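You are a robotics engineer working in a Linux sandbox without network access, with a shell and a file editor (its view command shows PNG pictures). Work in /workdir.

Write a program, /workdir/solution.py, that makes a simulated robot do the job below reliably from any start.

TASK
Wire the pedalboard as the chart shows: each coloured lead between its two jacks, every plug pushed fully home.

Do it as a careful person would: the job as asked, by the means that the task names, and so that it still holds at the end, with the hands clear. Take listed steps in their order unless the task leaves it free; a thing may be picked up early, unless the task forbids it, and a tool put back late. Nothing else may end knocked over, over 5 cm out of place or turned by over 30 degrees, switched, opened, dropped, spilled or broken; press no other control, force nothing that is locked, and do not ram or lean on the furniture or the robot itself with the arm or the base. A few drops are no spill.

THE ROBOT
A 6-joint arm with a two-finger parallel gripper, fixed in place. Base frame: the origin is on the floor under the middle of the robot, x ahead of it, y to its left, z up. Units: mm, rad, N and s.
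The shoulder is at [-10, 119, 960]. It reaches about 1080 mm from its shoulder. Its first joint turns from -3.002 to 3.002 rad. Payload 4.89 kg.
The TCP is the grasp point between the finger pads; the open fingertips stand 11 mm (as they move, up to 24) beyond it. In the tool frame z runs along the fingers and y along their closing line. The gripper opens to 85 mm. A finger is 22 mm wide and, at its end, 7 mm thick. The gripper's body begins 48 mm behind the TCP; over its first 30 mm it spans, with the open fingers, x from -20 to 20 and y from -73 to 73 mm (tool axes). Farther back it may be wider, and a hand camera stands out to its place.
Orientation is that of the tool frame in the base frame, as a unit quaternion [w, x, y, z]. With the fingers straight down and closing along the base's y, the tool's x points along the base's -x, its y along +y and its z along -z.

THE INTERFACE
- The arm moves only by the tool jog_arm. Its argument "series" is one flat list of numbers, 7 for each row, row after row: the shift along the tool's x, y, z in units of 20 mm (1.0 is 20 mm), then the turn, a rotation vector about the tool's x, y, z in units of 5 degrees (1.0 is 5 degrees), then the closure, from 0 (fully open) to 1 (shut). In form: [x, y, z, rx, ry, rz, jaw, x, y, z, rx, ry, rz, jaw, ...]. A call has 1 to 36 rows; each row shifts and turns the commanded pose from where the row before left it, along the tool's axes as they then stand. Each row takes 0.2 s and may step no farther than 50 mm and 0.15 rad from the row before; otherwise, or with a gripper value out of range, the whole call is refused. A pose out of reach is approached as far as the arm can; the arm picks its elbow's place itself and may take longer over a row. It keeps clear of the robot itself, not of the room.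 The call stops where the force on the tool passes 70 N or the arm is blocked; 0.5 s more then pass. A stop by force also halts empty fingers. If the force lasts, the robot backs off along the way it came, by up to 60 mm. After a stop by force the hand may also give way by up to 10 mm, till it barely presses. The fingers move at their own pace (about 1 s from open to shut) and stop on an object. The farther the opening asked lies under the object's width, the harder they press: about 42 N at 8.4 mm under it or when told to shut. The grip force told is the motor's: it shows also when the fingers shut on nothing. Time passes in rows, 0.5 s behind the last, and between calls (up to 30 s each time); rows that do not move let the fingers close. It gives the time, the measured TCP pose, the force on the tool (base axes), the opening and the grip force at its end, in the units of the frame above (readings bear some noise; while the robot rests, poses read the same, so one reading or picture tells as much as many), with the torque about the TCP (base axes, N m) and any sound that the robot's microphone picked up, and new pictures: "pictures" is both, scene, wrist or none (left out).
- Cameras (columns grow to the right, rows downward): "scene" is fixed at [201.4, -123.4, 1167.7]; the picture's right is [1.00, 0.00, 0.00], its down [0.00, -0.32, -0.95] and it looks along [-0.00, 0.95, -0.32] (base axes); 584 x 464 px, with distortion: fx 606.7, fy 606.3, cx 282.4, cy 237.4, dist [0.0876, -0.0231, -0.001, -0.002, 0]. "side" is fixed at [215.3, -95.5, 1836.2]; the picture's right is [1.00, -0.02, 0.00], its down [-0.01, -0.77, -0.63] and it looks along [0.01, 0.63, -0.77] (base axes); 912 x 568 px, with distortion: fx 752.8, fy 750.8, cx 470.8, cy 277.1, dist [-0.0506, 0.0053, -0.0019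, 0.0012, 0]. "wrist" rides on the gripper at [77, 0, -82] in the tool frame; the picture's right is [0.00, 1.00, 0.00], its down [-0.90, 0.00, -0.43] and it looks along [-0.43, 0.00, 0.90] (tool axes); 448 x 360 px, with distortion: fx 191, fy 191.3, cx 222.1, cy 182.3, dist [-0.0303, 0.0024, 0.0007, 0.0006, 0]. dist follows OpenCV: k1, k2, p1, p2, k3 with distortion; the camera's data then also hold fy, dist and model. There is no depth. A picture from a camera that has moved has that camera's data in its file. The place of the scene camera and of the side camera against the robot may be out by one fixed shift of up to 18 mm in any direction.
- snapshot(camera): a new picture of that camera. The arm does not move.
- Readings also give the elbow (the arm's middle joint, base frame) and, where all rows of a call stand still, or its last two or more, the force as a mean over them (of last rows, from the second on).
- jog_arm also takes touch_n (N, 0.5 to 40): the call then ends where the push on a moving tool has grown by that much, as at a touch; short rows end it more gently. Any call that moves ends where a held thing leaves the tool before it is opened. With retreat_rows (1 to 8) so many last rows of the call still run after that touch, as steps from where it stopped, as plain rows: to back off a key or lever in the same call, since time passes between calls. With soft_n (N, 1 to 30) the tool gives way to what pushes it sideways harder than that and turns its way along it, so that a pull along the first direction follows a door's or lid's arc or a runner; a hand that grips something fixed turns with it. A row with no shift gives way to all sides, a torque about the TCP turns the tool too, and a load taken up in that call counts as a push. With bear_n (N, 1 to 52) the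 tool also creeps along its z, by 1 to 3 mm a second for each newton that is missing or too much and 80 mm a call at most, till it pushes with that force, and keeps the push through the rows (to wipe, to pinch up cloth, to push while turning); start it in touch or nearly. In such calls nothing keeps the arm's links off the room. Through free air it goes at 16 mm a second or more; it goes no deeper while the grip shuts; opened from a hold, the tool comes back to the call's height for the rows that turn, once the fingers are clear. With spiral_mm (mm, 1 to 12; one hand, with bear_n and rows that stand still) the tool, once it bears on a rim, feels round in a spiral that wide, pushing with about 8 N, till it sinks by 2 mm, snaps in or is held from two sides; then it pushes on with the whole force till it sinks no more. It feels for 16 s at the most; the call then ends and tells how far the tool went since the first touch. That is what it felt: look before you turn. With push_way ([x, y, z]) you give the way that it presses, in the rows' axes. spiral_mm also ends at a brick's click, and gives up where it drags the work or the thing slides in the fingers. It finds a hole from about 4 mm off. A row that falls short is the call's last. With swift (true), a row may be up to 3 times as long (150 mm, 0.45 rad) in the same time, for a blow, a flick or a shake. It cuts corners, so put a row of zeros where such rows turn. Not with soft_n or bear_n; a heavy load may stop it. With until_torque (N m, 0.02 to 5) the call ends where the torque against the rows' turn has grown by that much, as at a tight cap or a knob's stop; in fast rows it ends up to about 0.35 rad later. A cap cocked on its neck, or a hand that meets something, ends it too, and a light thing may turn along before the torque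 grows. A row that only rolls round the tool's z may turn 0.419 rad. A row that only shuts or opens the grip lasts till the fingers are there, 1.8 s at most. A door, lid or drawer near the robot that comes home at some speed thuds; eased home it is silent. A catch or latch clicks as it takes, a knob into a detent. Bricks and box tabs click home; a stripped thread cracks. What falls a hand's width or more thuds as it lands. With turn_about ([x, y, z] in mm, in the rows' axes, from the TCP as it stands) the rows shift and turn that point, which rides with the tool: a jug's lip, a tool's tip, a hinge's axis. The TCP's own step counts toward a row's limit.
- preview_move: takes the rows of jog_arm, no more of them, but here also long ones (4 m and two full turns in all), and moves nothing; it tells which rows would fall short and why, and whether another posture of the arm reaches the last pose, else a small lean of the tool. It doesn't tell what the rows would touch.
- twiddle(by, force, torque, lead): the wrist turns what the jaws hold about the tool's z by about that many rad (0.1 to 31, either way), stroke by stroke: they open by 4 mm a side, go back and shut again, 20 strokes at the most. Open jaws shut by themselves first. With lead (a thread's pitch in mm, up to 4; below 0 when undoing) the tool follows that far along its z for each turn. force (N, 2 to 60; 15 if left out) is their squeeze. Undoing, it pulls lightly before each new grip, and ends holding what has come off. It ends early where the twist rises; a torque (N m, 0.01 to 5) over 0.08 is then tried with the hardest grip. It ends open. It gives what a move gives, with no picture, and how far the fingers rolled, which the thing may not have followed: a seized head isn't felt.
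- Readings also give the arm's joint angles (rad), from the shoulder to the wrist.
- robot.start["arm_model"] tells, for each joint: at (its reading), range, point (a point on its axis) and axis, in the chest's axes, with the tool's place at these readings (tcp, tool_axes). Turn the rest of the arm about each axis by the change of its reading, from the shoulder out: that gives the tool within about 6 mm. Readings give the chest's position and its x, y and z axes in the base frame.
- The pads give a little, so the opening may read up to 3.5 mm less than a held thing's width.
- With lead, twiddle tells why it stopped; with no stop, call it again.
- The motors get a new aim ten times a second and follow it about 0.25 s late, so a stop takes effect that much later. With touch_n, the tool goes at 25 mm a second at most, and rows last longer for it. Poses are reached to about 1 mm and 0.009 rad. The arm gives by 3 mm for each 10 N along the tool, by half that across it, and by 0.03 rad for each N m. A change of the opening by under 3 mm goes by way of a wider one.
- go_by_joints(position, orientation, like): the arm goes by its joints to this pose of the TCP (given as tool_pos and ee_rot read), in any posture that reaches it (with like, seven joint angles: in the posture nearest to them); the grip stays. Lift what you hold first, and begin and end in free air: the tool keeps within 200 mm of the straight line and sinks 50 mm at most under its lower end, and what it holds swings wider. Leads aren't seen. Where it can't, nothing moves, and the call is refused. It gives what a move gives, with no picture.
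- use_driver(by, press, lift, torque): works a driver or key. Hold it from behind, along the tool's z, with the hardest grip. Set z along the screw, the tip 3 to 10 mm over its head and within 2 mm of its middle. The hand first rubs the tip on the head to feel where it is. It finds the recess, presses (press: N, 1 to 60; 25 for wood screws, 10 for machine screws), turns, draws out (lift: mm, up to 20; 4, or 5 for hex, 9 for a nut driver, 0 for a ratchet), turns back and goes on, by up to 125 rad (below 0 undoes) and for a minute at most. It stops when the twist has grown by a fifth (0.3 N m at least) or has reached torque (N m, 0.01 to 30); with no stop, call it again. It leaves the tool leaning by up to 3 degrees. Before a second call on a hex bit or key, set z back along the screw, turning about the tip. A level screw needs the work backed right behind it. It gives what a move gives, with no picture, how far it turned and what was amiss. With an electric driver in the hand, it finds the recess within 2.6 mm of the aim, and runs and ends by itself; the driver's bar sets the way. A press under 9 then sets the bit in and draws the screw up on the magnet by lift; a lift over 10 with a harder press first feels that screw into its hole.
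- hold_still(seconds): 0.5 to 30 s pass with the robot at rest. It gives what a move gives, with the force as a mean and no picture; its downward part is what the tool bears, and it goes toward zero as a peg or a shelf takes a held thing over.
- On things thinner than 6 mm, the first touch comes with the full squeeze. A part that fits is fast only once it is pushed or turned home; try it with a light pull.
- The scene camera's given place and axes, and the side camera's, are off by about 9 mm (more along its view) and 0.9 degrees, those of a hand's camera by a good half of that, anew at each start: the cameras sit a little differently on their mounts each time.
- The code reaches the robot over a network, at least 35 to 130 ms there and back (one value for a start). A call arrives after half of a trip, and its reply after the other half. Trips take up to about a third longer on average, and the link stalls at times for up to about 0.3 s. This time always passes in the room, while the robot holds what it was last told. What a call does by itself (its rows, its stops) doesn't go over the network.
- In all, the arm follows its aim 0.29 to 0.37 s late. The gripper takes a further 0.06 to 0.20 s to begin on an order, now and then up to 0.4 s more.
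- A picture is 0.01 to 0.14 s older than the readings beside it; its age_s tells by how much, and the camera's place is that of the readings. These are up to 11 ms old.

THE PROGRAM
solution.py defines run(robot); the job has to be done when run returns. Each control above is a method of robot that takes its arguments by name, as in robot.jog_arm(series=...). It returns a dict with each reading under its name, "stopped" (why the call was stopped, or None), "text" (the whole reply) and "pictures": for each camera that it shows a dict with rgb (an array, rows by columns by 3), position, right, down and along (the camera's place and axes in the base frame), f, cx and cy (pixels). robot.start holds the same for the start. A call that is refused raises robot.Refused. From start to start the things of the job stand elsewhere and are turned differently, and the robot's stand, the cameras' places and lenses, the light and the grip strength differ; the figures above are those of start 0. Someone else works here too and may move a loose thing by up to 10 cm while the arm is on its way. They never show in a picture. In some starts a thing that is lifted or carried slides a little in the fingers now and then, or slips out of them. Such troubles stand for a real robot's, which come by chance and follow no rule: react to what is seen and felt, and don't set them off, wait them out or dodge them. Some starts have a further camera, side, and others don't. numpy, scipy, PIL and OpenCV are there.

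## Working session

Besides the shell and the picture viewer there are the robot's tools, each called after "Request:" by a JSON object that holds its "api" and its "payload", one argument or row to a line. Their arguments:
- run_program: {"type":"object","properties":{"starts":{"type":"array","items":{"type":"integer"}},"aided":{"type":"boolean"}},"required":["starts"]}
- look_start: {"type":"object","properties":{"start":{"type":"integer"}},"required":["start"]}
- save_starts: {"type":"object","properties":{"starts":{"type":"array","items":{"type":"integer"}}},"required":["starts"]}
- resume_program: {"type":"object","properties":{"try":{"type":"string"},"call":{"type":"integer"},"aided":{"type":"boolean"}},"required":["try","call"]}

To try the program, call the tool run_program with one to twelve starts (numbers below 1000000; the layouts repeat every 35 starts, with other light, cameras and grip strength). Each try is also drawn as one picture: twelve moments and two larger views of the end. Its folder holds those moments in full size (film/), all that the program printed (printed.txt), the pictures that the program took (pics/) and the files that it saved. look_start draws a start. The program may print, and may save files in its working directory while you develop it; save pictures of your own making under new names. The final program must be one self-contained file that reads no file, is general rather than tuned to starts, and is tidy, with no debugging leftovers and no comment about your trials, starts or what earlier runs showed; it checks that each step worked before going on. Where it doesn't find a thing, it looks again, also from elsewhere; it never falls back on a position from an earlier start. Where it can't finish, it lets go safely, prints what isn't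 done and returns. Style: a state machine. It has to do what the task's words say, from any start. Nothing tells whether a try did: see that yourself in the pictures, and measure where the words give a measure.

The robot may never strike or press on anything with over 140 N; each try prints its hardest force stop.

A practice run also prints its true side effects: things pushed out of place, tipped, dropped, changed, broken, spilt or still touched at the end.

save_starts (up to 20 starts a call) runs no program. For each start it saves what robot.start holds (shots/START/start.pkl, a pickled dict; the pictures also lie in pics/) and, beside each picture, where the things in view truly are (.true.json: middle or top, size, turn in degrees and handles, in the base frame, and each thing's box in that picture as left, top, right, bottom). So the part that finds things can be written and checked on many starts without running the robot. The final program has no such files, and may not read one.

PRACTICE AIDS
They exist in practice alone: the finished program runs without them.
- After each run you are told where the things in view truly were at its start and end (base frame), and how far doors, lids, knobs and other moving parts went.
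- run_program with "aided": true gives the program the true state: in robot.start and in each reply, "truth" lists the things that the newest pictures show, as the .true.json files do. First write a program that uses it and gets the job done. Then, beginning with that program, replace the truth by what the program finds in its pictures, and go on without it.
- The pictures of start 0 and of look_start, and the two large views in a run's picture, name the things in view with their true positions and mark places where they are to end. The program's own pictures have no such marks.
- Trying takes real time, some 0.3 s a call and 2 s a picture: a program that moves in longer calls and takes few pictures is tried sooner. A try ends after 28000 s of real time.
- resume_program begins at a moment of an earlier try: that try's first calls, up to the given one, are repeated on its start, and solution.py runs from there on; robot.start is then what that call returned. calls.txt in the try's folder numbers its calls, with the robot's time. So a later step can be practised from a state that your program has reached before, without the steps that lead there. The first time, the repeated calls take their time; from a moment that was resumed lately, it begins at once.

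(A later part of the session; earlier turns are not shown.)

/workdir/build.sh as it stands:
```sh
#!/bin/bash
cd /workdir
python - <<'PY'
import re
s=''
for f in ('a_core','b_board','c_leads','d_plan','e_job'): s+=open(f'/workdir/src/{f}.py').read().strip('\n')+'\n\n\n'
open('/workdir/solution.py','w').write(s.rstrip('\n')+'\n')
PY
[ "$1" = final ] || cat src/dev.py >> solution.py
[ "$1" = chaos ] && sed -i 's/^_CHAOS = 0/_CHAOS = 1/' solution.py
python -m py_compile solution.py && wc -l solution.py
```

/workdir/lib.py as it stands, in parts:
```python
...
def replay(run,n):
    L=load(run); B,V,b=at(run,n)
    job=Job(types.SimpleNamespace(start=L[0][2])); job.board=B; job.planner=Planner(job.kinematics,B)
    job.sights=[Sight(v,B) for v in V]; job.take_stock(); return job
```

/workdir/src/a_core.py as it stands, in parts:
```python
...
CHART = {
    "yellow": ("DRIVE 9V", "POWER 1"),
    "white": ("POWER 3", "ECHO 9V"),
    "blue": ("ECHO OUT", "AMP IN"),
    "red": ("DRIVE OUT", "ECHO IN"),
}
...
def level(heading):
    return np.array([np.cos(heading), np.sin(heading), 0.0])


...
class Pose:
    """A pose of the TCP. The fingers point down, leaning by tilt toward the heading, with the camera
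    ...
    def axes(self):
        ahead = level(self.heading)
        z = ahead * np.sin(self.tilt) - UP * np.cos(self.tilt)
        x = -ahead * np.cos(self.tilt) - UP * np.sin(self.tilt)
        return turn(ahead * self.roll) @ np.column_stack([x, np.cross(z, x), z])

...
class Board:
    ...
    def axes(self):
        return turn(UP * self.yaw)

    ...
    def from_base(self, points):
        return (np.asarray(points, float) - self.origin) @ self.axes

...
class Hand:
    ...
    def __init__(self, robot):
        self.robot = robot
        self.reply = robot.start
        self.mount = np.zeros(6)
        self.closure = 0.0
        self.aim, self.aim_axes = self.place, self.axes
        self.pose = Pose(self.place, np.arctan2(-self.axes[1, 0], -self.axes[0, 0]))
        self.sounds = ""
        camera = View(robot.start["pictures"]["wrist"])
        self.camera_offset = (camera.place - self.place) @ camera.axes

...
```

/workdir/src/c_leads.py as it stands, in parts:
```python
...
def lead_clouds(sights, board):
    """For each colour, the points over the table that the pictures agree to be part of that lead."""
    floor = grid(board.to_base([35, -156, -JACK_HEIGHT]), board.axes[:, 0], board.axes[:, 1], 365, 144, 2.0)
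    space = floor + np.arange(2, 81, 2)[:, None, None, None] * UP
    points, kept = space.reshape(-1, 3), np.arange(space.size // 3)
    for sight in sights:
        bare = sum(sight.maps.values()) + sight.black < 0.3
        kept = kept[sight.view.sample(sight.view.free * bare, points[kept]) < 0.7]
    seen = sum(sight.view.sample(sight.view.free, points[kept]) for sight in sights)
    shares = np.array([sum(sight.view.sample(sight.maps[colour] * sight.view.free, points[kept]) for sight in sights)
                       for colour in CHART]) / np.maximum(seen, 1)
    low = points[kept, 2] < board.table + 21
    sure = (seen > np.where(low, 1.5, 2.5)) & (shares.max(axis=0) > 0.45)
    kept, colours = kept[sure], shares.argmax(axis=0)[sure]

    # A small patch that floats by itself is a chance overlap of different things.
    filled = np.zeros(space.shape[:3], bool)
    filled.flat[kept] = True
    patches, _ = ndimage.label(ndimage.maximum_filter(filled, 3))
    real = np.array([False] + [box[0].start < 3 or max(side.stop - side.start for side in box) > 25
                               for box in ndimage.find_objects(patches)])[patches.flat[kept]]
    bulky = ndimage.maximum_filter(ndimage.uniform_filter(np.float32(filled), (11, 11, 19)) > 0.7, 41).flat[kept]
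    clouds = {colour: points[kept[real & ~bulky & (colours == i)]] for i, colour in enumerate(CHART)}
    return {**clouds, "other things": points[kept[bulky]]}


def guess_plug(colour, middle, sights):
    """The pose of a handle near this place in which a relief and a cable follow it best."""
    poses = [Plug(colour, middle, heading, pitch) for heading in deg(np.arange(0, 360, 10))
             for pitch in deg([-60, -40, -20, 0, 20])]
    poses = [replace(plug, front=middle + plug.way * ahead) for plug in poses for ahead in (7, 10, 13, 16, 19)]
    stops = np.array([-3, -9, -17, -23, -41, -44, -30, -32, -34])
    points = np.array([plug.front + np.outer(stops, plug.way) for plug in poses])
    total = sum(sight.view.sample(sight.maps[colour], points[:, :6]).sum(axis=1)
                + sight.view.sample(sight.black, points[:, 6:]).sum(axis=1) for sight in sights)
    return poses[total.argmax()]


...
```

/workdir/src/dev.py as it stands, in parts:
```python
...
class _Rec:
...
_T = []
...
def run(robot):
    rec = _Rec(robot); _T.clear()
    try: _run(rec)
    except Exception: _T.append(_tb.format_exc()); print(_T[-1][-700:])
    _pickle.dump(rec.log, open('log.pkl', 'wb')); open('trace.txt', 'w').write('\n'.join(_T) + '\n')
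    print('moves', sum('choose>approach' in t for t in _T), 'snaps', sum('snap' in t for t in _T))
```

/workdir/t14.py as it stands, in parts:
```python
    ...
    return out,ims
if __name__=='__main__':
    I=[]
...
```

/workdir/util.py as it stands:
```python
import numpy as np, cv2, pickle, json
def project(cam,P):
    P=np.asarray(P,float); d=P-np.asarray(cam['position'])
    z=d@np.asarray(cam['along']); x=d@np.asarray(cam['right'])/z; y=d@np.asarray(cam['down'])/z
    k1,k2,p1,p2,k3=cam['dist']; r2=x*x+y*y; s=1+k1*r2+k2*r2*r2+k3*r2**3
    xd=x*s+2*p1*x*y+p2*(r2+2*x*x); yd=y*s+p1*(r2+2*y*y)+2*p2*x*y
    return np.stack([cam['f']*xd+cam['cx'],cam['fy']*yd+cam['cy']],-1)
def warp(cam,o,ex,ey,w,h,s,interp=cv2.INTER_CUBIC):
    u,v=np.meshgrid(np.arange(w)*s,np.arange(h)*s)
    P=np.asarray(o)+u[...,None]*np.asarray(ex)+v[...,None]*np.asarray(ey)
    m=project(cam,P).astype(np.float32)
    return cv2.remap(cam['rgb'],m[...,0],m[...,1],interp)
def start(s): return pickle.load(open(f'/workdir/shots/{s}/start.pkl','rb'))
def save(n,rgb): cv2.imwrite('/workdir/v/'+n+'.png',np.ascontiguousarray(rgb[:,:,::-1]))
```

View /workdir/v/a.png

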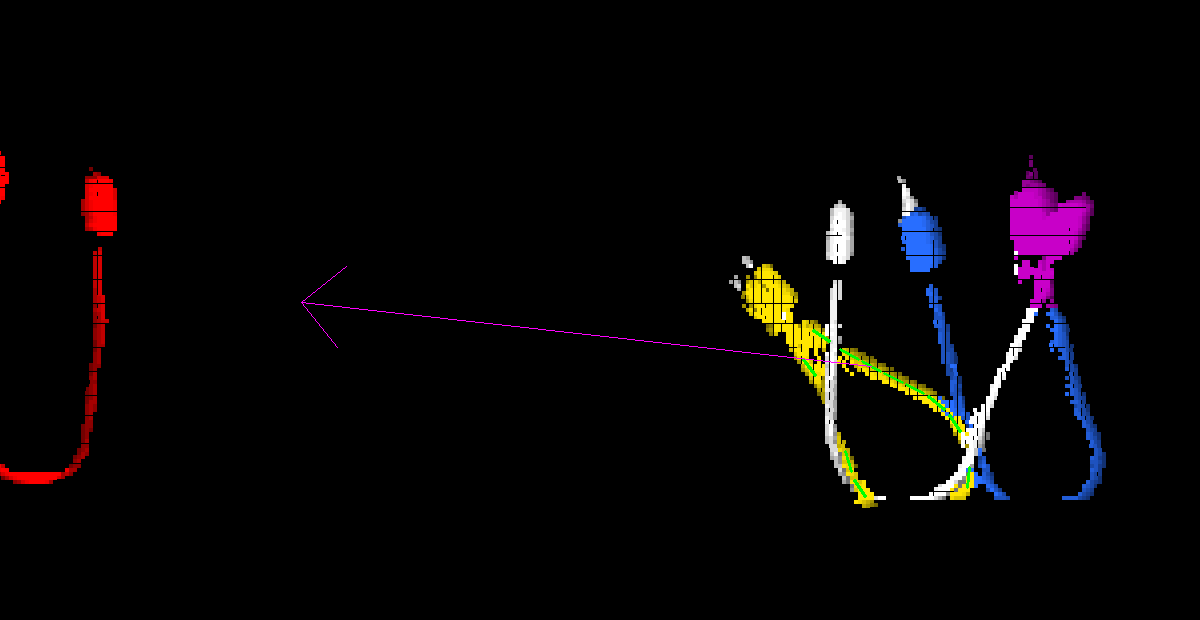

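```bash
cd /workdir && python - <<'E'
def sub(f,a,b):
    s=open(f).read(); assert s.count(a)==1,(f,a,s.count(a)); open(f,'w').write(s.replace(a,b))
C='src/c_leads.py'
s=open(C).read()
i=s.index("    # A small patch that floats"); j=s.index("def guess_plug")
s=s[:i]+'''    # A small patch that floats by itself is a chance overlap of different things; a solid lump is no lead.
    filled = np.zeros(space.shape[:3], np.uint8)
    filled.flat[kept] = colours + 1
    patches, _ = ndimage.label(ndimage.maximum_filter(filled, 3))
    real = np.array([False] + [box[0].start < 3 or max(side.stop - side.start for side in box) > 25
                               for box in ndimage.find_objects(patches)])[patches.flat[kept]]
    lumps = [ndimage.uniform_filter(np.float32(filled == i + 1), (11, 11, 19)) > 0.7 for i in range(len(CHART))]
    bulky = ndimage.maximum_filter(np.any(lumps, axis=0), 41).flat[kept]
    clouds = {colour: points[kept[real & ~bulky & (colours == i)]] for i, colour in enumerate(CHART)}
    return {**clouds, "other things": points[kept[bulky]]}


'''+s[j:]
open(C,'w').write(s)
E
./build.sh; export OMP_NUM_THREADS=1 OPENBLAS_NUM_THREADS=1
cat > t16.py <<'E'
from lib import *
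import sys
from multiprocessing import Pool
def one(a):
    job=replay(*a); B=job.board; o=B.from_base(job.clouds['other things']); y=B.from_base(job.clouds['yellow'])
    return f"{a[0][4:]}@{a[1]} other {len(o)} x<{o[:,0].max() if len(o) else 0:.0f} tunerleft {np.sum((y[:,0]<-240)&(y[:,1]>-50))} plugs {sum(map(len,job.loose.values()))}"
if __name__=='__main__':
    A=[(r,37) for r in sorted(os.listdir('runs')) if r[:3] in('013','014')]+[('014_start73',330),('014_start73',417)]
    with Pool(2) as P: print('; '.join(P.imap(one,A)))
E
python t16.py
```

```text
1299 solution.pymultiprocessing.pool.RemoteTraceback: 
"""
Traceback (most recent call last):
  File "/workdir/t16.py", line 5, in one
    job=replay(*a); B=job.board; o=B.from_base(job.clouds['other things']); y=B.from_base(job.clouds['yellow'])
  File "/workdir/lib.py", line 67, in replay
    L=load(run); B,V,b=at(run,n)
                       ~~^^^^^^^
  File "/workdir/lib.py", line 58, in at
    b=[b for b in Bk if b['n']==n and (b['pics'] or state) and (state is None or b['state']==state)][0]
      ~~~~~~~~~~~~~~~~~~~~~~~~~~~~~~~~~~~~~~~~~~~~~~~~~~~~~~~~~~~~~~~~~~~~~~~~~~~~~~~~~~~~~~~~~~~~~~^^^
IndexError: list index out of range
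"""

The above exception was the direct cause of the following exception:

Traceback (most recent call last):
  File "/workdir/t16.py", line 9, in <module>
    with Pool(2) as P: print('; '.join(P.imap(one,A)))
                             ~~~~~~~~~^^^^^^^^^^^^^^^
IndexError: list index out of range
```

Request:
{"api": "resume_program", "payload": {
  "try": "014_start73",
  "call": 329
}}

```text
start 73: the program ran to its end; ended at 471 s after 0 calls; force stops 0; side effects: none; picture: runs/015_start73/film.png
truly, at the start (base frame, mm): red patch lead middle [385.0, 422.0, 743.0]; red plug middle [386.0, 525.0, 747.0], turned -18.0 degrees; red plug middle [443.0, 507.0, 747.0], turned -17.0 degrees; blue patch lead middle [865.0, 406.0, 743.0]; blue plug middle [812.0, 495.0, 747.0], turned 13.0 degrees; blue plug middle [871.0, 509.0, 747.0], turned 13.0 degrees; yellow power lead middle [602.0, 476.0, 746.0]; yellow plug middle [572.0, 563.0, 745.0], turned -1.0 degrees; yellow plug middle [632.0, 562.0, 745.0], turned -1.0 degrees; white power lead middle [591.0, 402.0, 743.0]; white plug middle [572.0, 494.0, 745.0], turned -7.0 degrees; white plug middle [632.0, 487.0, 745.0], turned -7.0 degrees
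truly, at the end (base frame, mm): red patch lead middle [372.0, 423.0, 743.0]; red plug middle [349.0, 529.0, 747.0], turned -1.0 degrees; red plug middle [406.0, 514.0, 747.0], turned 0.0 degrees; blue patch lead middle [865.0, 406.0, 743.0]; blue plug middle [812.0, 495.0, 747.0], turned 13.0 degrees; blue plug middle [871.0, 509.0, 747.0], turned 13.0 degrees; yellow power lead middle [807.0, 368.0, 744.0]; yellow plug middle [723.0, 396.0, 746.0], turned 51.0 degrees; yellow plug middle [764.0, 456.0, 745.0], turned 35.0 degrees; white power lead middle [854.0, 399.0, 746.0]; white plug middle [741.0, 443.0, 745.0], turned 57.0 degrees; white plug middle [907.0, 499.0, 746.0], turned -3.0 degrees; brown mailer right inner wall middle [246.0, 501.0, 741.0], turned to -0.0 degrees (shut 90.0, open 0.0); brown mailer right wall top middle [210.0, 501.0, 741.0], turned to -0.0 degrees (shut 90.0, open 0.0); tuner box middle [300.0, 616.0, 748.0], turned 5.0 degrees; brown mailer right outer wall middle [173.0, 501.0, 741.0], turned to -0.0 degrees (shut 90.0, open 0.0)
truly, parts that move: brown mailer right inner wall turns from 90 (shut) to 0 (open) degrees: -0 at the start, -0 to -0 on the way, -0 at the end; brown mailer right wall top turns from 90 (shut) to 0 (open) degrees: -0 at the start, -0 to -0 on the way, -0 at the end; brown mailer right outer wall turns from 90 (shut) to 0 (open) degrees: -0 at the start, -0 to -0 on the way, -0 at the end
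Traceback (most recent call last):
  File "solution.py", line 1296, in run
    try: _run(rec)
         ~~~~^^^^^
  File "solution.py", line 1243, in run
    Job(robot).run()
    ~~~^^^^^^^
  File "solution.py", line 903, in __init__
    self.robot, self.hand, self.kinematics = robot, Hand(robot), Kinematics(robot.start)
                                                    ~~~~^^^^^^^
  File "solution.py", line 254, in __init__
    camera = View(robot.start["pictures"]["wrist"])
                  ~~~~~~~~~~~~~~~~~~~~~~~^^^^^^^^^
KeyError: 'wrist'

moves 0 snaps 0
```

```bash
cd /workdir && python - <<'E'
def sub(f,a,b):
    s=open(f).read(); assert s.count(a)==1,(f,a,s.count(a)); open(f,'w').write(s.replace(a,b))
sub('src/a_core.py',"""        self.pose = Pose(self.place, np.arctan2(-self.axes[1, 0], -self.axes[0, 0]))
""","""        heading = np.arctan2(-self.axes[1, 0], -self.axes[0, 0])
        self.pose = Pose(self.place, heading, np.arcsin(self.axes[:, 2] @ level(heading)))
""")
sub('src/dev.py',"""    rec = _Rec(robot); _T.clear()
""","""    rec = _Rec(robot); _T.clear()
    if 'wrist' not in robot.start['pictures']:
        print('resume keys', 'arm_model' in robot.start)
        rec.start = {**robot.start, 'pictures': {c: robot.snapshot(camera=c)['pictures'][c] for c in ('scene', 'wrist')}}; rec.log[0] = ('start', {}, rec.start, None)
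""")
E
./build.sh; export OMP_NUM_THREADS=1 OPENBLAS_NUM_THREADS=1
sed -i "s/A=\[(r,37) for r in sorted(os.listdir('runs')) if r\[:3\] in('013','014')\]/A=[(r,[b['n'] for b in blocks(r)[1] if b['state']=='scan'][0]) for r in sorted(os.listdir('runs')) if r[:3] in('013','014')]/" t16.py; python t16.py
```

```text
1303 solution.py
start48@37 other 3417 x<-243 tunerleft 0 plugs 8; start49@37 other 3739 x<-215 tunerleft 0 plugs 8; start50@37 other 3094 x<-245 tunerleft 0 plugs 8; start52@37 other 3318 x<-243 tunerleft 0 plugs 8; start53@37 other 3024 x<-247 tunerleft 0 plugs 8; start54@37 other 2997 x<-247 tunerleft 0 plugs 8; start55@37 other 3468 x<-243 tunerleft 0 plugs 8; start56@37 other 2962 x<-247 tunerleft 0 plugs 8; start57@37 other 3258 x<-243 tunerleft 0 plugs 8; start58@38 other 2916 x<-245 tunerleft 0 plugs 8; start59@37 other 3163 x<-243 tunerleft 0 plugs 8; start73@37 other 3079 x<-245 tunerleft 0 plugs 8; start76@37 other 2943 x<-247 tunerleft 0 plugs 8; start80@37 other 3201 x<-245 tunerleft 0 plugs 8; start83@37 other 3149 x<-243 tunerleft 0 plugs 8; start91@37 other 3190 x<-247 tunerleft 0 plugs 8; start73@330 other 3145 x<-243 tunerleft 0 plugs 8; start73@417 other 3103 x<-243 tunerleft 0 plugs 8
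```

Request:
{"api": "resume_program", "payload": {
  "try": "014_start73",
  "call": 329
}}

```text
start 73: the program ran to its end; ended at 1839 s after 976 calls; force stops 0; side effects: none; picture: runs/016_start73/film.png
truly, at the start (base frame, mm): red patch lead middle [385.0, 422.0, 743.0]; red plug middle [386.0, 525.0, 747.0], turned -18.0 degrees; red plug middle [443.0, 507.0, 747.0], turned -17.0 degrees; blue patch lead middle [865.0, 406.0, 743.0]; blue plug middle [812.0, 495.0, 747.0], turned 13.0 degrees; blue plug middle [871.0, 509.0, 747.0], turned 13.0 degrees; yellow power lead middle [602.0, 476.0, 746.0]; yellow plug middle [572.0, 563.0, 745.0], turned -1.0 degrees; yellow plug middle [632.0, 562.0, 745.0], turned -1.0 degrees; white power lead middle [591.0, 402.0, 743.0]; white plug middle [572.0, 494.0, 745.0], turned -7.0 degrees; white plug middle [632.0, 487.0, 745.0], turned -7.0 degrees
truly, at the end (base frame, mm): red patch lead middle [585.0, 513.0, 778.0]; red plug middle [501.0, 603.0, 782.0], turned 0.0 degrees; red plug middle [671.0, 603.0, 782.0], turned 0.0 degrees; blue patch lead middle [761.0, 512.0, 771.0]; blue plug middle [812.0, 603.0, 782.0], turned 0.0 degrees; blue plug middle [743.0, 603.0, 782.0], turned 0.0 degrees; yellow power lead middle [512.0, 507.0, 770.0]; yellow plug middle [465.0, 592.0, 781.0], turned 0.0 degrees; yellow plug middle [554.0, 593.0, 782.0], turned 0.0 degrees; white power lead middle [670.0, 510.0, 769.0]; white plug middle [618.0, 593.0, 782.0], turned -180.0 degrees; white plug middle [707.0, 593.0, 782.0], turned 5.0 degrees; tuner box middle [300.0, 616.0, 748.0], turned 5.0 degrees; brown mailer right inner wall middle [246.0, 501.0, 741.0], turned to -0.0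 degrees (shut 90.0, open 0.0)
truly, parts that move: brown mailer right inner wall turns from 90 (shut) to 0 (open) degrees: -0 at the start, -0 to -0 on the way, -0 at the end; brown mailer right wall top turns from 90 (shut) to 0 (open) degrees: -0 at the start, -0 to -0 on the way, -0 at the end; brown mailer right outer wall turns from 90 (shut) to 0 (open) degrees: -0 at the start, -0 to -0 on the way, -0 at the end; brown mailer right front ear turns from 90 (shut) to 0 (open) degrees: -0 at the start, -0 to -0 on the way, -0 at the end
resume keys True
All leads are wired and pushed home.
moves 20 snaps 9
```

```bash
cd /workdir; ./tr.sh 016_start73 | cut -c1-250; ls runs/016_start73/film | tail -3
```

```text
== 016_start73
[37] S8+0 y(136,-209,6,h52,p0) y(178,-149,6,h36,p0) w(154,-162,6,h58,p0) w(321,-106,6,h-2,p0) b(229,-120,7,h14,p0) b(287,-106,7,h15,p0) r(-236,-86,7,h-2,p0) r(-179,-101,7,h1,p0)  | y(136,-209,6,h52,p0) -> DRIVE 9V t20 o22 c3 slide [9 12] | G10.9 [-0.
[87] S7+1 y(106,-150,6,h-102,p0) w(28,-134,6,h71,p0) w(312,-116,8,h-56,p-8)  | y(106,-150,6,h-102,p0) -> POWER 1 t8 o17 c259 slide [3 15] | G10.6 [-0.9 0 3.2] | E5 P2 10.9 snap
[130] S6+2 w(69,-123,6,h56,p0) w(309,-109,8,h-49,p-8)  | b(229,-120,7,h14,p0) -> [320 -165 -35] t20 o25 c2 | G14.2 [0.6 0 0.8]
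[163] S6+2 w(179,-171,6,h37,p0) w(306,-141,6,h-99,p0) b(286,-154,7,h24,p0) b(324,-168,7,h-101,p0)  | w(179,-171,6,h37,p0) -> POWER 3 t20 o22 c0 | G11.0 [-0.7 0 -0.2] | E7 P2 11.5 snap
[206] S5+3 w(259,-153,6,h-88,p0) b(236,-168,13,h174,p57) b(248,-138,7,h-66,p0)  | w(259,-153,6,h-88,p0) -> ECHO 9V t8 o17 c476 slide [-31 29] | G16.8 FAIL
[234] S5+3 b(239,-166,7,h-109,p0) b(250,-139,7,h-41,p0)  | w(259,-153,6,h-89,p0) -> ECHO 9V t8 o17 c568 slide [-31 29] | G17.1 FAIL
[262] S5+3   | w(126,-155,2,h89,p0) -> [70 -150 -36] t-8 o11 c251 slide [1 30] | G10.8 FAIL
[287] S5+3 b(237,-167,10,h161,p66) b(248,-138,7,h-68,p0)  | w(258,-153,6,h-89,p0) -> ECHO 9V t8 o17 c706 slide [-31 29] | G17.1 FAIL
[315] S5+3 b(238,-166,7,h-109,p0)  | b(247,-138,7,h-68,p0) -> AMP IN t14 roll -20 o20 c531 slide [-6 14] | G19.9 FAIL
[343] S5+3 b(220,-176,58,h50,p-59)  | b(220,-176,58,h50,p-59) -> ECHO OUT t26 o25 c12 slide [10 12] MOVED
[367] S5+3 b(238,-166,9,h158,p66)  | b(247,-138,7,h-68,p0) -> AMP IN t14 roll -20 o20 c737 slide [-6 14] | G20.0 FAIL
[395] S5+3   | b(142,-189,2,h-66,p0) -> [190 -90 -35] t16 o11 c69 slide [6 -14] | G2.6 [0.7 0 -0.6]
[428] S5+3 w(263,-37,6,h-63,p0) b(255,-54,7,h-85,p0) b(264,-22,7,h-59,p0)  | scan
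[446] S5+3   | scan
[464] S5+3 w(265,-32,6,h-86,p0)  | b(182,-109,2,h-39,p0) -> [190 -150 -35] t0 o16 c5 | G3.4 [0.2 0 0.1]
[495] S5+3 w(207,-56,6,h-33,p0) b(197,-41,7,h-12,p0) b(213,-71,7,h-57,p0)  | b(197,-41,7,h-12,p0) -> ECHO OUT t8 o20 c253 slide [-21 -26] | G20.2 FAIL
[523] S5+3   | w(207,-56,6,h-34,p0) -> ECHO 9V t8 o17 c774 slide [-42 -8] | G17.9 FAIL
[553] S5+3   | w(208,-56,6,h-37,p0) -> ECHO 9V t20 o17 c772 slide [-42 -6] | G17.0 FAIL
[584] S5+3   | w(110,-151,2,h-71,p0) -> [80 -150 -36] t0 o16 c0 | G2.8 [1.5 0 -0.4]
[614] S5+2 w(153,-71,13,h14,p-7) w(158,-88,6,h-18,p0) b(211,-92,7,h-80,p0)  | w(153,-71,13,h14,p-7) -> POWER 3 t26 o22 c8 | G10.4 [0 0 1.4] | E4 P2 11.4 snap
[654] S5+3 w(153,-82,6,h-52,p0) b(174,-45,7,h-41,p0) b(200,-84,7,h-100,p0)  | w(153,-82,6,h-52,p0) -> ECHO 9V t38 o17 c185 slide [7 -33] | G11.1 [2.1 0 2.1] | E21 P2 11.2 snap
[714] S4+4 b(178,-47,7,h-46,p0) b(198,-66,7,h-91,p0)  | r(-179,-101,7,h0,p0) -> [-0 -135 -35] t20 o25 c0 | G13.9 [0.9 0 0.4]
[748] S4+4 r(-147,-156,7,h39,p0) r(3,-148,7,h-10,p0)  | r(-147,-156,7,h39,p0) -> DRIVE OUT t20 o25 c3 slide [12 10] | G13.9 [0.9 0 0.3] | E5 P2 30.4 snap
[792] S3+5 r(14,-135,7,h-64,p0)  | r(14,-135,7,h-64,p0) -> ECHO IN t20 o25 c0 | G14.1 [0 0 0.4] | E2 P2 30.6 snap
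[830] S2+6   | b(198,-66,7,h-91,p0) -> AMP IN t20 o20 c89 | G14.1 [0.4 0 0.3] | E2 P2 30.8 snap
[869] S1+7 b(206,-42,7,h46,p0)  | scan
[887] S1+7   | scan
[905] S1+7   | b(272,-144,2,h-27,p0) -> [190 -150 -35] t8 o16 c3 | G2.6 [0 0 1]
[936] S1+7 b(191,-41,7,h-2,p0)  | b(191,-41,7,h-2,p0) -> ECHO OUT t20 o25 c18 | G14.0 [-0.7 0 1.1] | E2 P2 30.7 snap
[973] S0+8   | park
09_1427s.png
10_1586s.png
11_1839s.png
```

View /workdir/runs/016_start73/film.png

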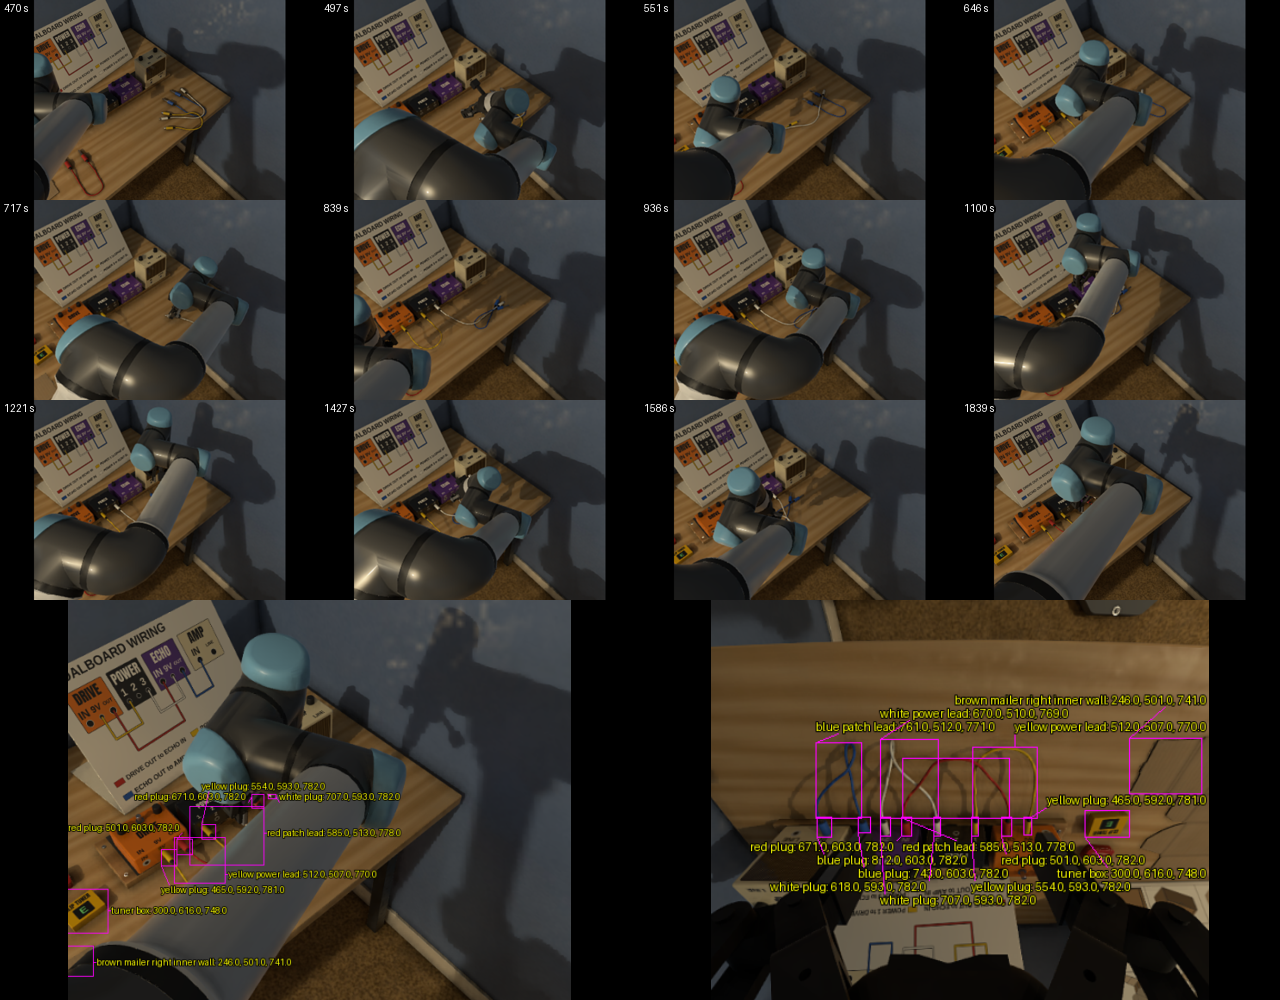

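```bash
cd /workdir && ./build.sh chaos
```

```text
1303 solution.py
```

Request:
{"api": "run_program", "payload": {
  "starts": [60,61,62,63]
}}

```text
start 60: the program ran to its end; ended at 960 s after 690 calls; force stops 0; side effects: none; picture: runs/017_start60/film.png
truly, at the start (base frame, mm): red patch lead middle [18.0, 453.0, 743.0]; red plug middle [-42.0, 538.0, 747.0], turned 18.0 degrees; red plug middle [15.0, 556.0, 747.0], turned 18.0 degrees; blue patch lead middle [345.0, 798.0, 743.0]; blue plug middle [246.0, 830.0, 747.0], turned 55.0 degrees; blue plug middle [281.0, 879.0, 747.0], turned 55.0 degrees; yellow power lead middle [67.0, 588.0, 743.0]; yellow plug middle [-13.0, 636.0, 745.0], turned 41.0 degrees; yellow plug middle [32.0, 675.0, 745.0], turned 41.0 degrees; white power lead middle [229.0, 708.0, 743.0]; white plug middle [155.0, 766.0, 745.0], turned 33.0 degrees; white plug middle [206.0, 799.0, 745.0], turned 33.0 degrees
truly, at the end (base frame, mm): red patch lead middle [86.0, 671.0, 773.0]; red plug middle [-36.0, 674.0, 782.0], turned 45.0 degrees; red plug middle [83.0, 795.0, 782.0], turned 45.0 degrees; blue patch lead middle [225.0, 800.0, 765.0]; blue plug middle [134.0, 846.0, 782.0], turned 45.0 degrees; blue plug middle [183.0, 895.0, 782.0], turned 46.0 degrees; yellow power lead middle [37.0, 613.0, 768.0]; yellow plug middle [-55.0, 642.0, 782.0], turned 45.0 degrees; yellow plug middle [8.0, 705.0, 782.0], turned 45.0 degrees; white power lead middle [145.0, 721.0, 767.0]; white plug middle [53.0, 750.0, 782.0], turned 46.0 degrees; white plug middle [116.0, 813.0, 782.0], turned 45.0 degrees; tuner box middle [-188.0, 542.0, 748.0], turned 50.0 degrees; brown mailer right inner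 wall middle [-145.0, 422.0, 741.0], turned to -0.0 degrees (shut 90.0, open 0.0)
truly, parts that move: brown mailer right inner wall turns from 90 (shut) to 0 (open) degrees: -0 at the start, -0 to -0 on the way, -0 at the end; brown mailer right wall top turns from 90 (shut) to 0 (open) degrees: -0 at the start, -0 to -0 on the way, -0 at the end; brown mailer right outer wall turns from 90 (shut) to 0 (open) degrees: -0 at the start, -0 to -0 on the way, -0 at the end
All leads are wired and pushed home.
moves 16 snaps 8

start 61: the program ran to its end; ended at 1043 s after 815 calls; force stops 0; side effects: none; picture: runs/017_start61/film.png
truly, at the start (base frame, mm): red patch lead middle [402.0, 405.0, 743.0]; red plug middle [360.0, 499.0, 747.0], turned 7.0 degrees; red plug middle [419.0, 506.0, 747.0], turned 7.0 degrees; blue patch lead middle [776.0, 375.0, 743.0]; blue plug middle [728.0, 467.0, 747.0], turned 10.0 degrees; blue plug middle [787.0, 478.0, 747.0], turned 11.0 degrees; yellow power lead middle [545.0, 353.0, 743.0]; yellow plug middle [481.0, 422.0, 745.0], turned 24.0 degrees; yellow plug middle [536.0, 446.0, 745.0], turned 24.0 degrees; white power lead middle [651.0, 398.0, 743.0]; white plug middle [591.0, 469.0, 745.0], turned 22.0 degrees; white plug middle [646.0, 492.0, 745.0], turned 22.0 degrees
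truly, at the end (base frame, mm): red patch lead middle [536.0, 464.0, 771.0]; red plug middle [451.0, 553.0, 782.0], turned 0.0 degrees; red plug middle [621.0, 553.0, 782.0], turned 0.0 degrees; blue patch lead middle [728.0, 456.0, 767.0]; blue plug middle [693.0, 553.0, 782.0], turned 0.0 degrees; blue plug middle [762.0, 553.0, 782.0], turned 0.0 degrees; yellow power lead middle [459.0, 457.0, 767.0]; yellow plug middle [415.0, 543.0, 782.0], turned 0.0 degrees; yellow plug middle [504.0, 542.0, 782.0], turned 1.0 degrees; white power lead middle [610.0, 457.0, 764.0]; white plug middle [568.0, 542.0, 781.0], turned 0.0 degrees; white plug middle [657.0, 542.0, 782.0], turned 1.0 degrees; tuner box middle [250.0, 566.0, 748.0], turned 5.0 degrees; brown mailer right inner wall middle [196.0, 451.0, 741.0], turned to -0.0 degrees (shut 90.0, open 0.0)
truly, parts that move: brown mailer right inner wall turns from 90 (shut) to 0 (open) degrees: -0 at the start, -0 to -0 on the way, -0 at the end; brown mailer right wall top turns from 90 (shut) to 0 (open) degrees: -0 at the start, -0 to -0 on the way, -0 at the end; brown mailer right outer wall turns from 90 (shut) to 0 (open) degrees: -0 at the start, -0 to -0 on the way, -0 at the end
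All leads are wired and pushed home.
moves 19 snaps 8

start 62: the program ran to its end; ended at 911 s after 644 calls; force stops 0; side effects: none; picture: runs/017_start62/film.png
truly, at the start (base frame, mm): red patch lead middle [16.0, 549.0, 743.0]; red plug middle [-72.0, 603.0, 747.0], turned 41.0 degrees; red plug middle [-26.0, 643.0, 747.0], turned 41.0 degrees; blue patch lead middle [361.0, 888.0, 743.0]; blue plug middle [257.0, 897.0, 747.0], turned 68.0 degrees; blue plug middle [280.0, 953.0, 747.0], turned 68.0 degrees; yellow power lead middle [132.0, 643.0, 743.0]; yellow plug middle [52.0, 691.0, 745.0], turned 40.0 degrees; yellow plug middle [98.0, 730.0, 745.0], turned 41.0 degrees; white power lead middle [190.0, 780.0, 743.0]; white plug middle [106.0, 823.0, 745.0], turned 45.0 degrees; white plug middle [149.0, 865.0, 745.0], turned 45.0 degrees; tuner box middle [-188.0, 612.0, 748.0], turned 50.0 degrees; brown mailer right inner wall middle [-145.0, 493.0, 741.0], turned to -0.0 degrees (shut 90.0, open 0.0); brown mailer right wall top middle [-171.0, 467.0, 741.0], turned to -0.0 degrees (shut 90.0, open 0.0); brown mailer right outer wall middle [-197.0, 441.0, 741.0], turned to -0.0 degrees (shut 90.0, open 0.0)
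truly, at the end (base frame, mm): red patch lead middle [86.0, 742.0, 771.0]; red plug middle [-36.0, 745.0, 782.0], turned 45.0 degrees; red plug middle [83.0, 865.0, 782.0], turned 45.0 degrees; blue patch lead middle [228.0, 872.0, 767.0]; blue plug middle [134.0, 916.0, 782.0], turned 45.0 degrees; blue plug middle [183.0, 965.0, 782.0], turned 45.0 degrees; yellow power lead middle [36.0, 683.0, 766.0]; yellow plug middle [-55.0, 713.0, 782.0], turned 45.0 degrees; yellow plug middle [8.0, 775.0, 782.0], turned 45.0 degrees; white power lead middle [144.0, 791.0, 765.0]; white plug middle [53.0, 821.0, 782.0], turned 45.0 degrees; white plug middle [116.0, 884.0, 782.0], turned 45.0 degrees; tuner box middle [-188.0, 612.0, 748.0], turned 50.0 degrees; brown mailer right inner wall middle [-145.0, 493.0, 741.0], turned to -0.0 degrees (shut 90.0, open 0.0)
truly, parts that move: brown mailer right inner wall turns from 90 (shut) to 0 (open) degrees: -0 at the start, -0 to -0 on the way, -0 at the end; brown mailer right wall top turns from 90 (shut) to 0 (open) degrees: -0 at the start, -0 to -0 on the way, -0 at the end; brown mailer right outer wall turns from 90 (shut) to 0 (open) degrees: -0 at the start, -0 to -0 on the way, -0 at the end
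All leads are wired and pushed home.
moves 16 snaps 8

start 63: the program ran to its end; ended at 1055 s after 783 calls; force stops 0; side effects: none; picture: runs/017_start63/film.png
truly, at the start (base frame, mm): red patch lead middle [315.0, 438.0, 743.0]; red plug middle [316.0, 542.0, 747.0], turned -18.0 degrees; red plug middle [374.0, 524.0, 747.0], turned -18.0 degrees; blue patch lead middle [740.0, 412.0, 743.0]; blue plug middle [681.0, 497.0, 747.0], turned 18.0 degrees; blue plug middle [738.0, 515.0, 747.0], turned 18.0 degrees; yellow power lead middle [477.0, 441.0, 743.0]; yellow plug middle [458.0, 532.0, 745.0], turned -7.0 degrees; yellow plug middle [517.0, 525.0, 745.0], turned -6.0 degrees; white power lead middle [598.0, 421.0, 743.0]; white plug middle [562.0, 507.0, 745.0], turned 4.0 degrees; white plug middle [621.0, 512.0, 745.0], turned 5.0 degrees; brown mailer right inner wall middle [146.0, 551.0, 741.0], turned to -0.0 degrees (shut 90.0, open 0.0); brown mailer right wall top middle [110.0, 551.0, 741.0], turned to -0.0 degrees (shut 90.0, open 0.0); brown mailer right front ear middle [58.0, 467.0, 741.0], turned to -0.0 degrees (shut 90.0, open 0.0); brown mailer right outer wall middle [73.0, 551.0, 741.0], turned to -0.0 degrees (shut 90.0, open 0.0)
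truly, at the end (base frame, mm): red patch lead middle [476.0, 568.0, 773.0]; red plug middle [401.0, 653.0, 782.0], turned 0.0 degrees; red plug middle [571.0, 653.0, 782.0], turned 0.0 degrees; blue patch lead middle [677.0, 556.0, 767.0]; blue plug middle [643.0, 653.0, 782.0], turned 0.0 degrees; blue plug middle [712.0, 653.0, 782.0], turned 0.0 degrees; yellow power lead middle [422.0, 559.0, 771.0]; yellow plug middle [365.0, 643.0, 782.0], turned 2.0 degrees; yellow plug middle [454.0, 643.0, 782.0], turned 0.0 degrees; white power lead middle [562.0, 558.0, 762.0]; white plug middle [518.0, 642.0, 782.0], turned 0.0 degrees; white plug middle [607.0, 643.0, 781.0], turned 1.0 degrees; tuner box middle [200.0, 666.0, 748.0], turned 5.0 degrees; brown mailer right inner wall middle [146.0, 551.0, 741.0], turned to -0.0 degrees (shut 90.0, open 0.0)
truly, parts that move: brown mailer right inner wall turns from 90 (shut) to 0 (open) degrees: -0 at the start, -0 to -0 on the way, -0 at the end; brown mailer right wall top turns from 90 (shut) to 0 (open) degrees: -0 at the start, -0 to -0 on the way, -0 at the end; brown mailer right front ear turns from 90 (shut) to 0 (open) degrees: -0 at the start, -0 to -0 on the way, -0 at the end; brown mailer right outer wall turns from 90 (shut) to 0 (open) degrees: -0 at the start, -0 to -0 on the way, -0 at the end
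All leads are wired and pushed home.
moves 15 snaps 8
```

```bash
cd /workdir; ./tr.sh 017_start60,017_start61,017_start62,017_start63 | grep -E "==|CHAOS|FAIL|MOVED|NOSNAP|scan" | sed -E 's/^(\[[0-9]+\] S[0-9]\+[0-9]).* \| ([a-z]\()/\1 \2/; s/ +/ /g' | cut -c1-190
```

```text
== 017_start60
[105] S8+0 y(-96,-46,6,h-4,p0) -> DRIVE 9V t20 o22 c0 | G10.8 [0.3 0 -0.6] CHAOS drop 0.2 carry>release tip [-4.9 -12.7 26.7] F [0.1 0.8 0.4] open 0.1 calls 5 
[143] S8+0 y(-114,-43,6,h-3,p0) -> DRIVE 9V t20 o22 c0 | G10.5 [-1.5 0 -0.1] CHAOS drop 0.8 carry>release tip [-5.4 -13.1 26] F [-0.6 0.1 0.9] open 0.0 calls 5 
[384] S3+5 b(281,-85,7,h-44,p0) -> AMP IN t20 o25 c0 | G14.2 [0 0 0.7] CHAOS drop 0.5 carry>release tip [0.1 -14 27.5] F [0.1 -0.5 0.3] open 0.1 calls 5 
[419] S3+5 b(271,-52,7,h-35,p0) -> AMP IN t20 o25 c0 | G14.1 [-0.7 0 -0.2] CHAOS slide [-0.9 0. 2.9] -4 | E3 P4 21.1 NOSNAP>put_back put_back>lay 
[538] S2+6 r(-154,-162,7,h45,p0) -> DRIVE OUT t20 o25 c3 slide [11 11] | G14.2 [1 0 0.9] CHAOS slide [ 0.7 0. -0.3] -7 | E24 P4 10.9 NOSNAP>put_back put_back>lay 
[607] S2+6 r(-160,-84,7,h7,p0) -> DRIVE OUT t20 o25 c0 | G14.1 [1.8 0 0.1] CHAOS slide [-3.5 0. 3. ] -5 | E3 P2 33.1 snap
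== 017_start61
[37] S8+0 r(-174,-67,7,h6,p0) -> [-240 -75 -35] t20 o25 c0 | G13.7 [-0.3 0 0.9] CHAOS drop 0.1
[106] S8+0 r(-123,-63,7,h-20,p0) -> [-180 -75 -35] t20 o25 c0 | G13.9 [-1 0 -0.2] CHAOS drop 0.3
[176] S8+0 y(-55,-134,6,h25,p0) -> DRIVE 9V t20 o22 c0 | G11.0 [1.7 0 0.4] CHAOS drop 0.9 carry>release tip [-6.1 -13.7 24.9] F [0.6 0.5 0.4] open 0.0 calls 5 
[253] S7+1 y(1,-93,6,h-48,p0) -> POWER 1 t20 o22 c0 | G11.0 [0.5 0 -0.2] CHAOS drop 0.2 carry>release tip [-1.3 -13 26] F [-0.7 -0.2 0] open 0.1 calls 5 
[371] S5+3 w(116,-54,6,h-18,p0) -> ECHO 9V t20 o22 c0 | G10.9 [0.9 0 -0.7] CHAOS slide [ 3.5 0. -5.6] -8 | E50>put_back put_back>lay 
[501] S4+4 b(194,-98,7,h12,p0) -> ECHO OUT t20 o25 c0 | G14.0 [-1.1 0 -0.1] CHAOS slide [ 6.2 0. -2.5] -1 | E3 P2 24.2 snap
[614] S2+6 r(-148,-159,7,h41,p0) -> DRIVE OUT t20 o25 c3 slide [11 10] | G14.1 [-1.3 0 0.3] CHAOS drop 0.7 carry>release tip [0.6 -14.3 26.1] F [0.2 0.2 -0.3] open 0.2 calls 5 
[694] S1+7 r(-80,-87,7,h42,p0) -> DRIVE OUT t20 o25 c0 | G14.0 [0.6 0 -0.4] CHAOS drop 0.3 carry>release tip [1 -14.1 25.1] F [0.2 0.3 -0.3] open 0.2 calls 5 
[730] S1+7 r(-80,-73,8,h50,p-11) -> DRIVE OUT t20 o25 c3 slide [10 11] | G13.8 [0.7 0 1.4] CHAOS drop 0.1 carry>release tip [-0.5 -15.1 25.6] F [0.1 0.3 0] open 0.1 calls 5 
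== 017_start62
[37] S8+0 r(-210,-89,7,h-5,p0) -> [-240 -75 -35] t20 o25 c0 | G14.1 [0.1 0 1.3] CHAOS drop 0.2
[141] S8+0 y(-60,-104,6,h-3,p0) -> DRIVE 9V t20 o22 c0 | G10.7 [0.9 0 -0.2] CHAOS drop 0.2 carry>release tip [-4.2 -13.1 24.8] F [1 0.1 0] open 0.0 calls 5 
[177] S8+0 y(-65,-93,6,h-14,p0) -> DRIVE 9V t20 o22 c0 | G11.0 [-0.3 0 -0.2] CHAOS drop 0.7 carry>release tip [-4.3 -13.1 23.3] F [-0.3 0 -0.4] open 0.2 calls 5 
[252] S7+1 y(-2,-101,6,h-51,p0) -> POWER 1 t20 o22 c0 | G11.0 [0.3 0 -0.1] CHAOS slide [-3.3 0. 1.7] 0 | E3 P2 14.2 snap
[291] S6+2 w(70,-49,6,h1,p0) -> POWER 3 t20 o22 c0 | G11.0 [-0.5 0 -0.2] CHAOS slide [-1.8 0. -0.7] -4 | E5 P2 13.3 snap
[332] S5+3 w(131,-47,6,h-21,p0) -> ECHO 9V t20 o22 c0 | G11.2 [-0.2 0 -0.3] CHAOS slide [-0.3 0. -3.2] 2 | E9 P2 12.7 snap
[411] S4+4 b(159,-116,7,h16,p0) -> ECHO OUT t20 o25 c0 | G14.2 [0.5 0 0.5] CHAOS slide [-1.7 0. 0.4] -3 | E3 P2 32.4 snap
[492] S2+6 r(-185,-87,7,h1,p0) -> [0 -135 -35] t20 o25 c0 | G14.1 [0 0 -0.4] CHAOS drop 0.1
[562] S2+6 r(-145,-153,7,h36,p0) -> DRIVE OUT t20 o25 c3 slide [12 9] | G14.0 [-1 0 0.5] CHAOS slide [-3.1 0. 4.7] -2 | E2 P3 37.3 snap
== 017_start63
[148] S7+1 y(32,-124,6,h-70,p0) -> POWER 1 t20 o22 c0 | G10.7 [1 0 0.2] CHAOS drop 0.0 carry>release tip [-0.4 -12.4 26.4] F [-0.3 0.2 -0.2] open 0.1 calls 5 
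[184] S7+1 y(7,-96,6,h-55,p0) -> POWER 1 t20 o22 c0 | G11.0 [0.8 0 0.7] CHAOS slide [ 3.6 0. -0.5] -5 | E46>put_back put_back>lay CHAOS drop 0.6
[486] S2+6 r(-180,-131,7,h-0,p0) -> [0 -135 -35] t20 o25 c0 | G14.1 [-1.1 0 -0.3] CHAOS drop 0.7
[521] S2+6 r(-200,-143,7,h31,p0) -> DRIVE OUT t20 o25 c3 slide [13 8] | G13.8 [-1.3 0 0.7] CHAOS slide [-1.3 0. -2.4] 4 | E6 P4 20.1 NOSNAP>put_back put_back>lay 
[712] S1+7 y(-32,-15,42,h0,p0) -> POWER 1 t20 o20 c5 | G11.1 [1.5 0 -1.7] P4 11.2 NOSNAP
```

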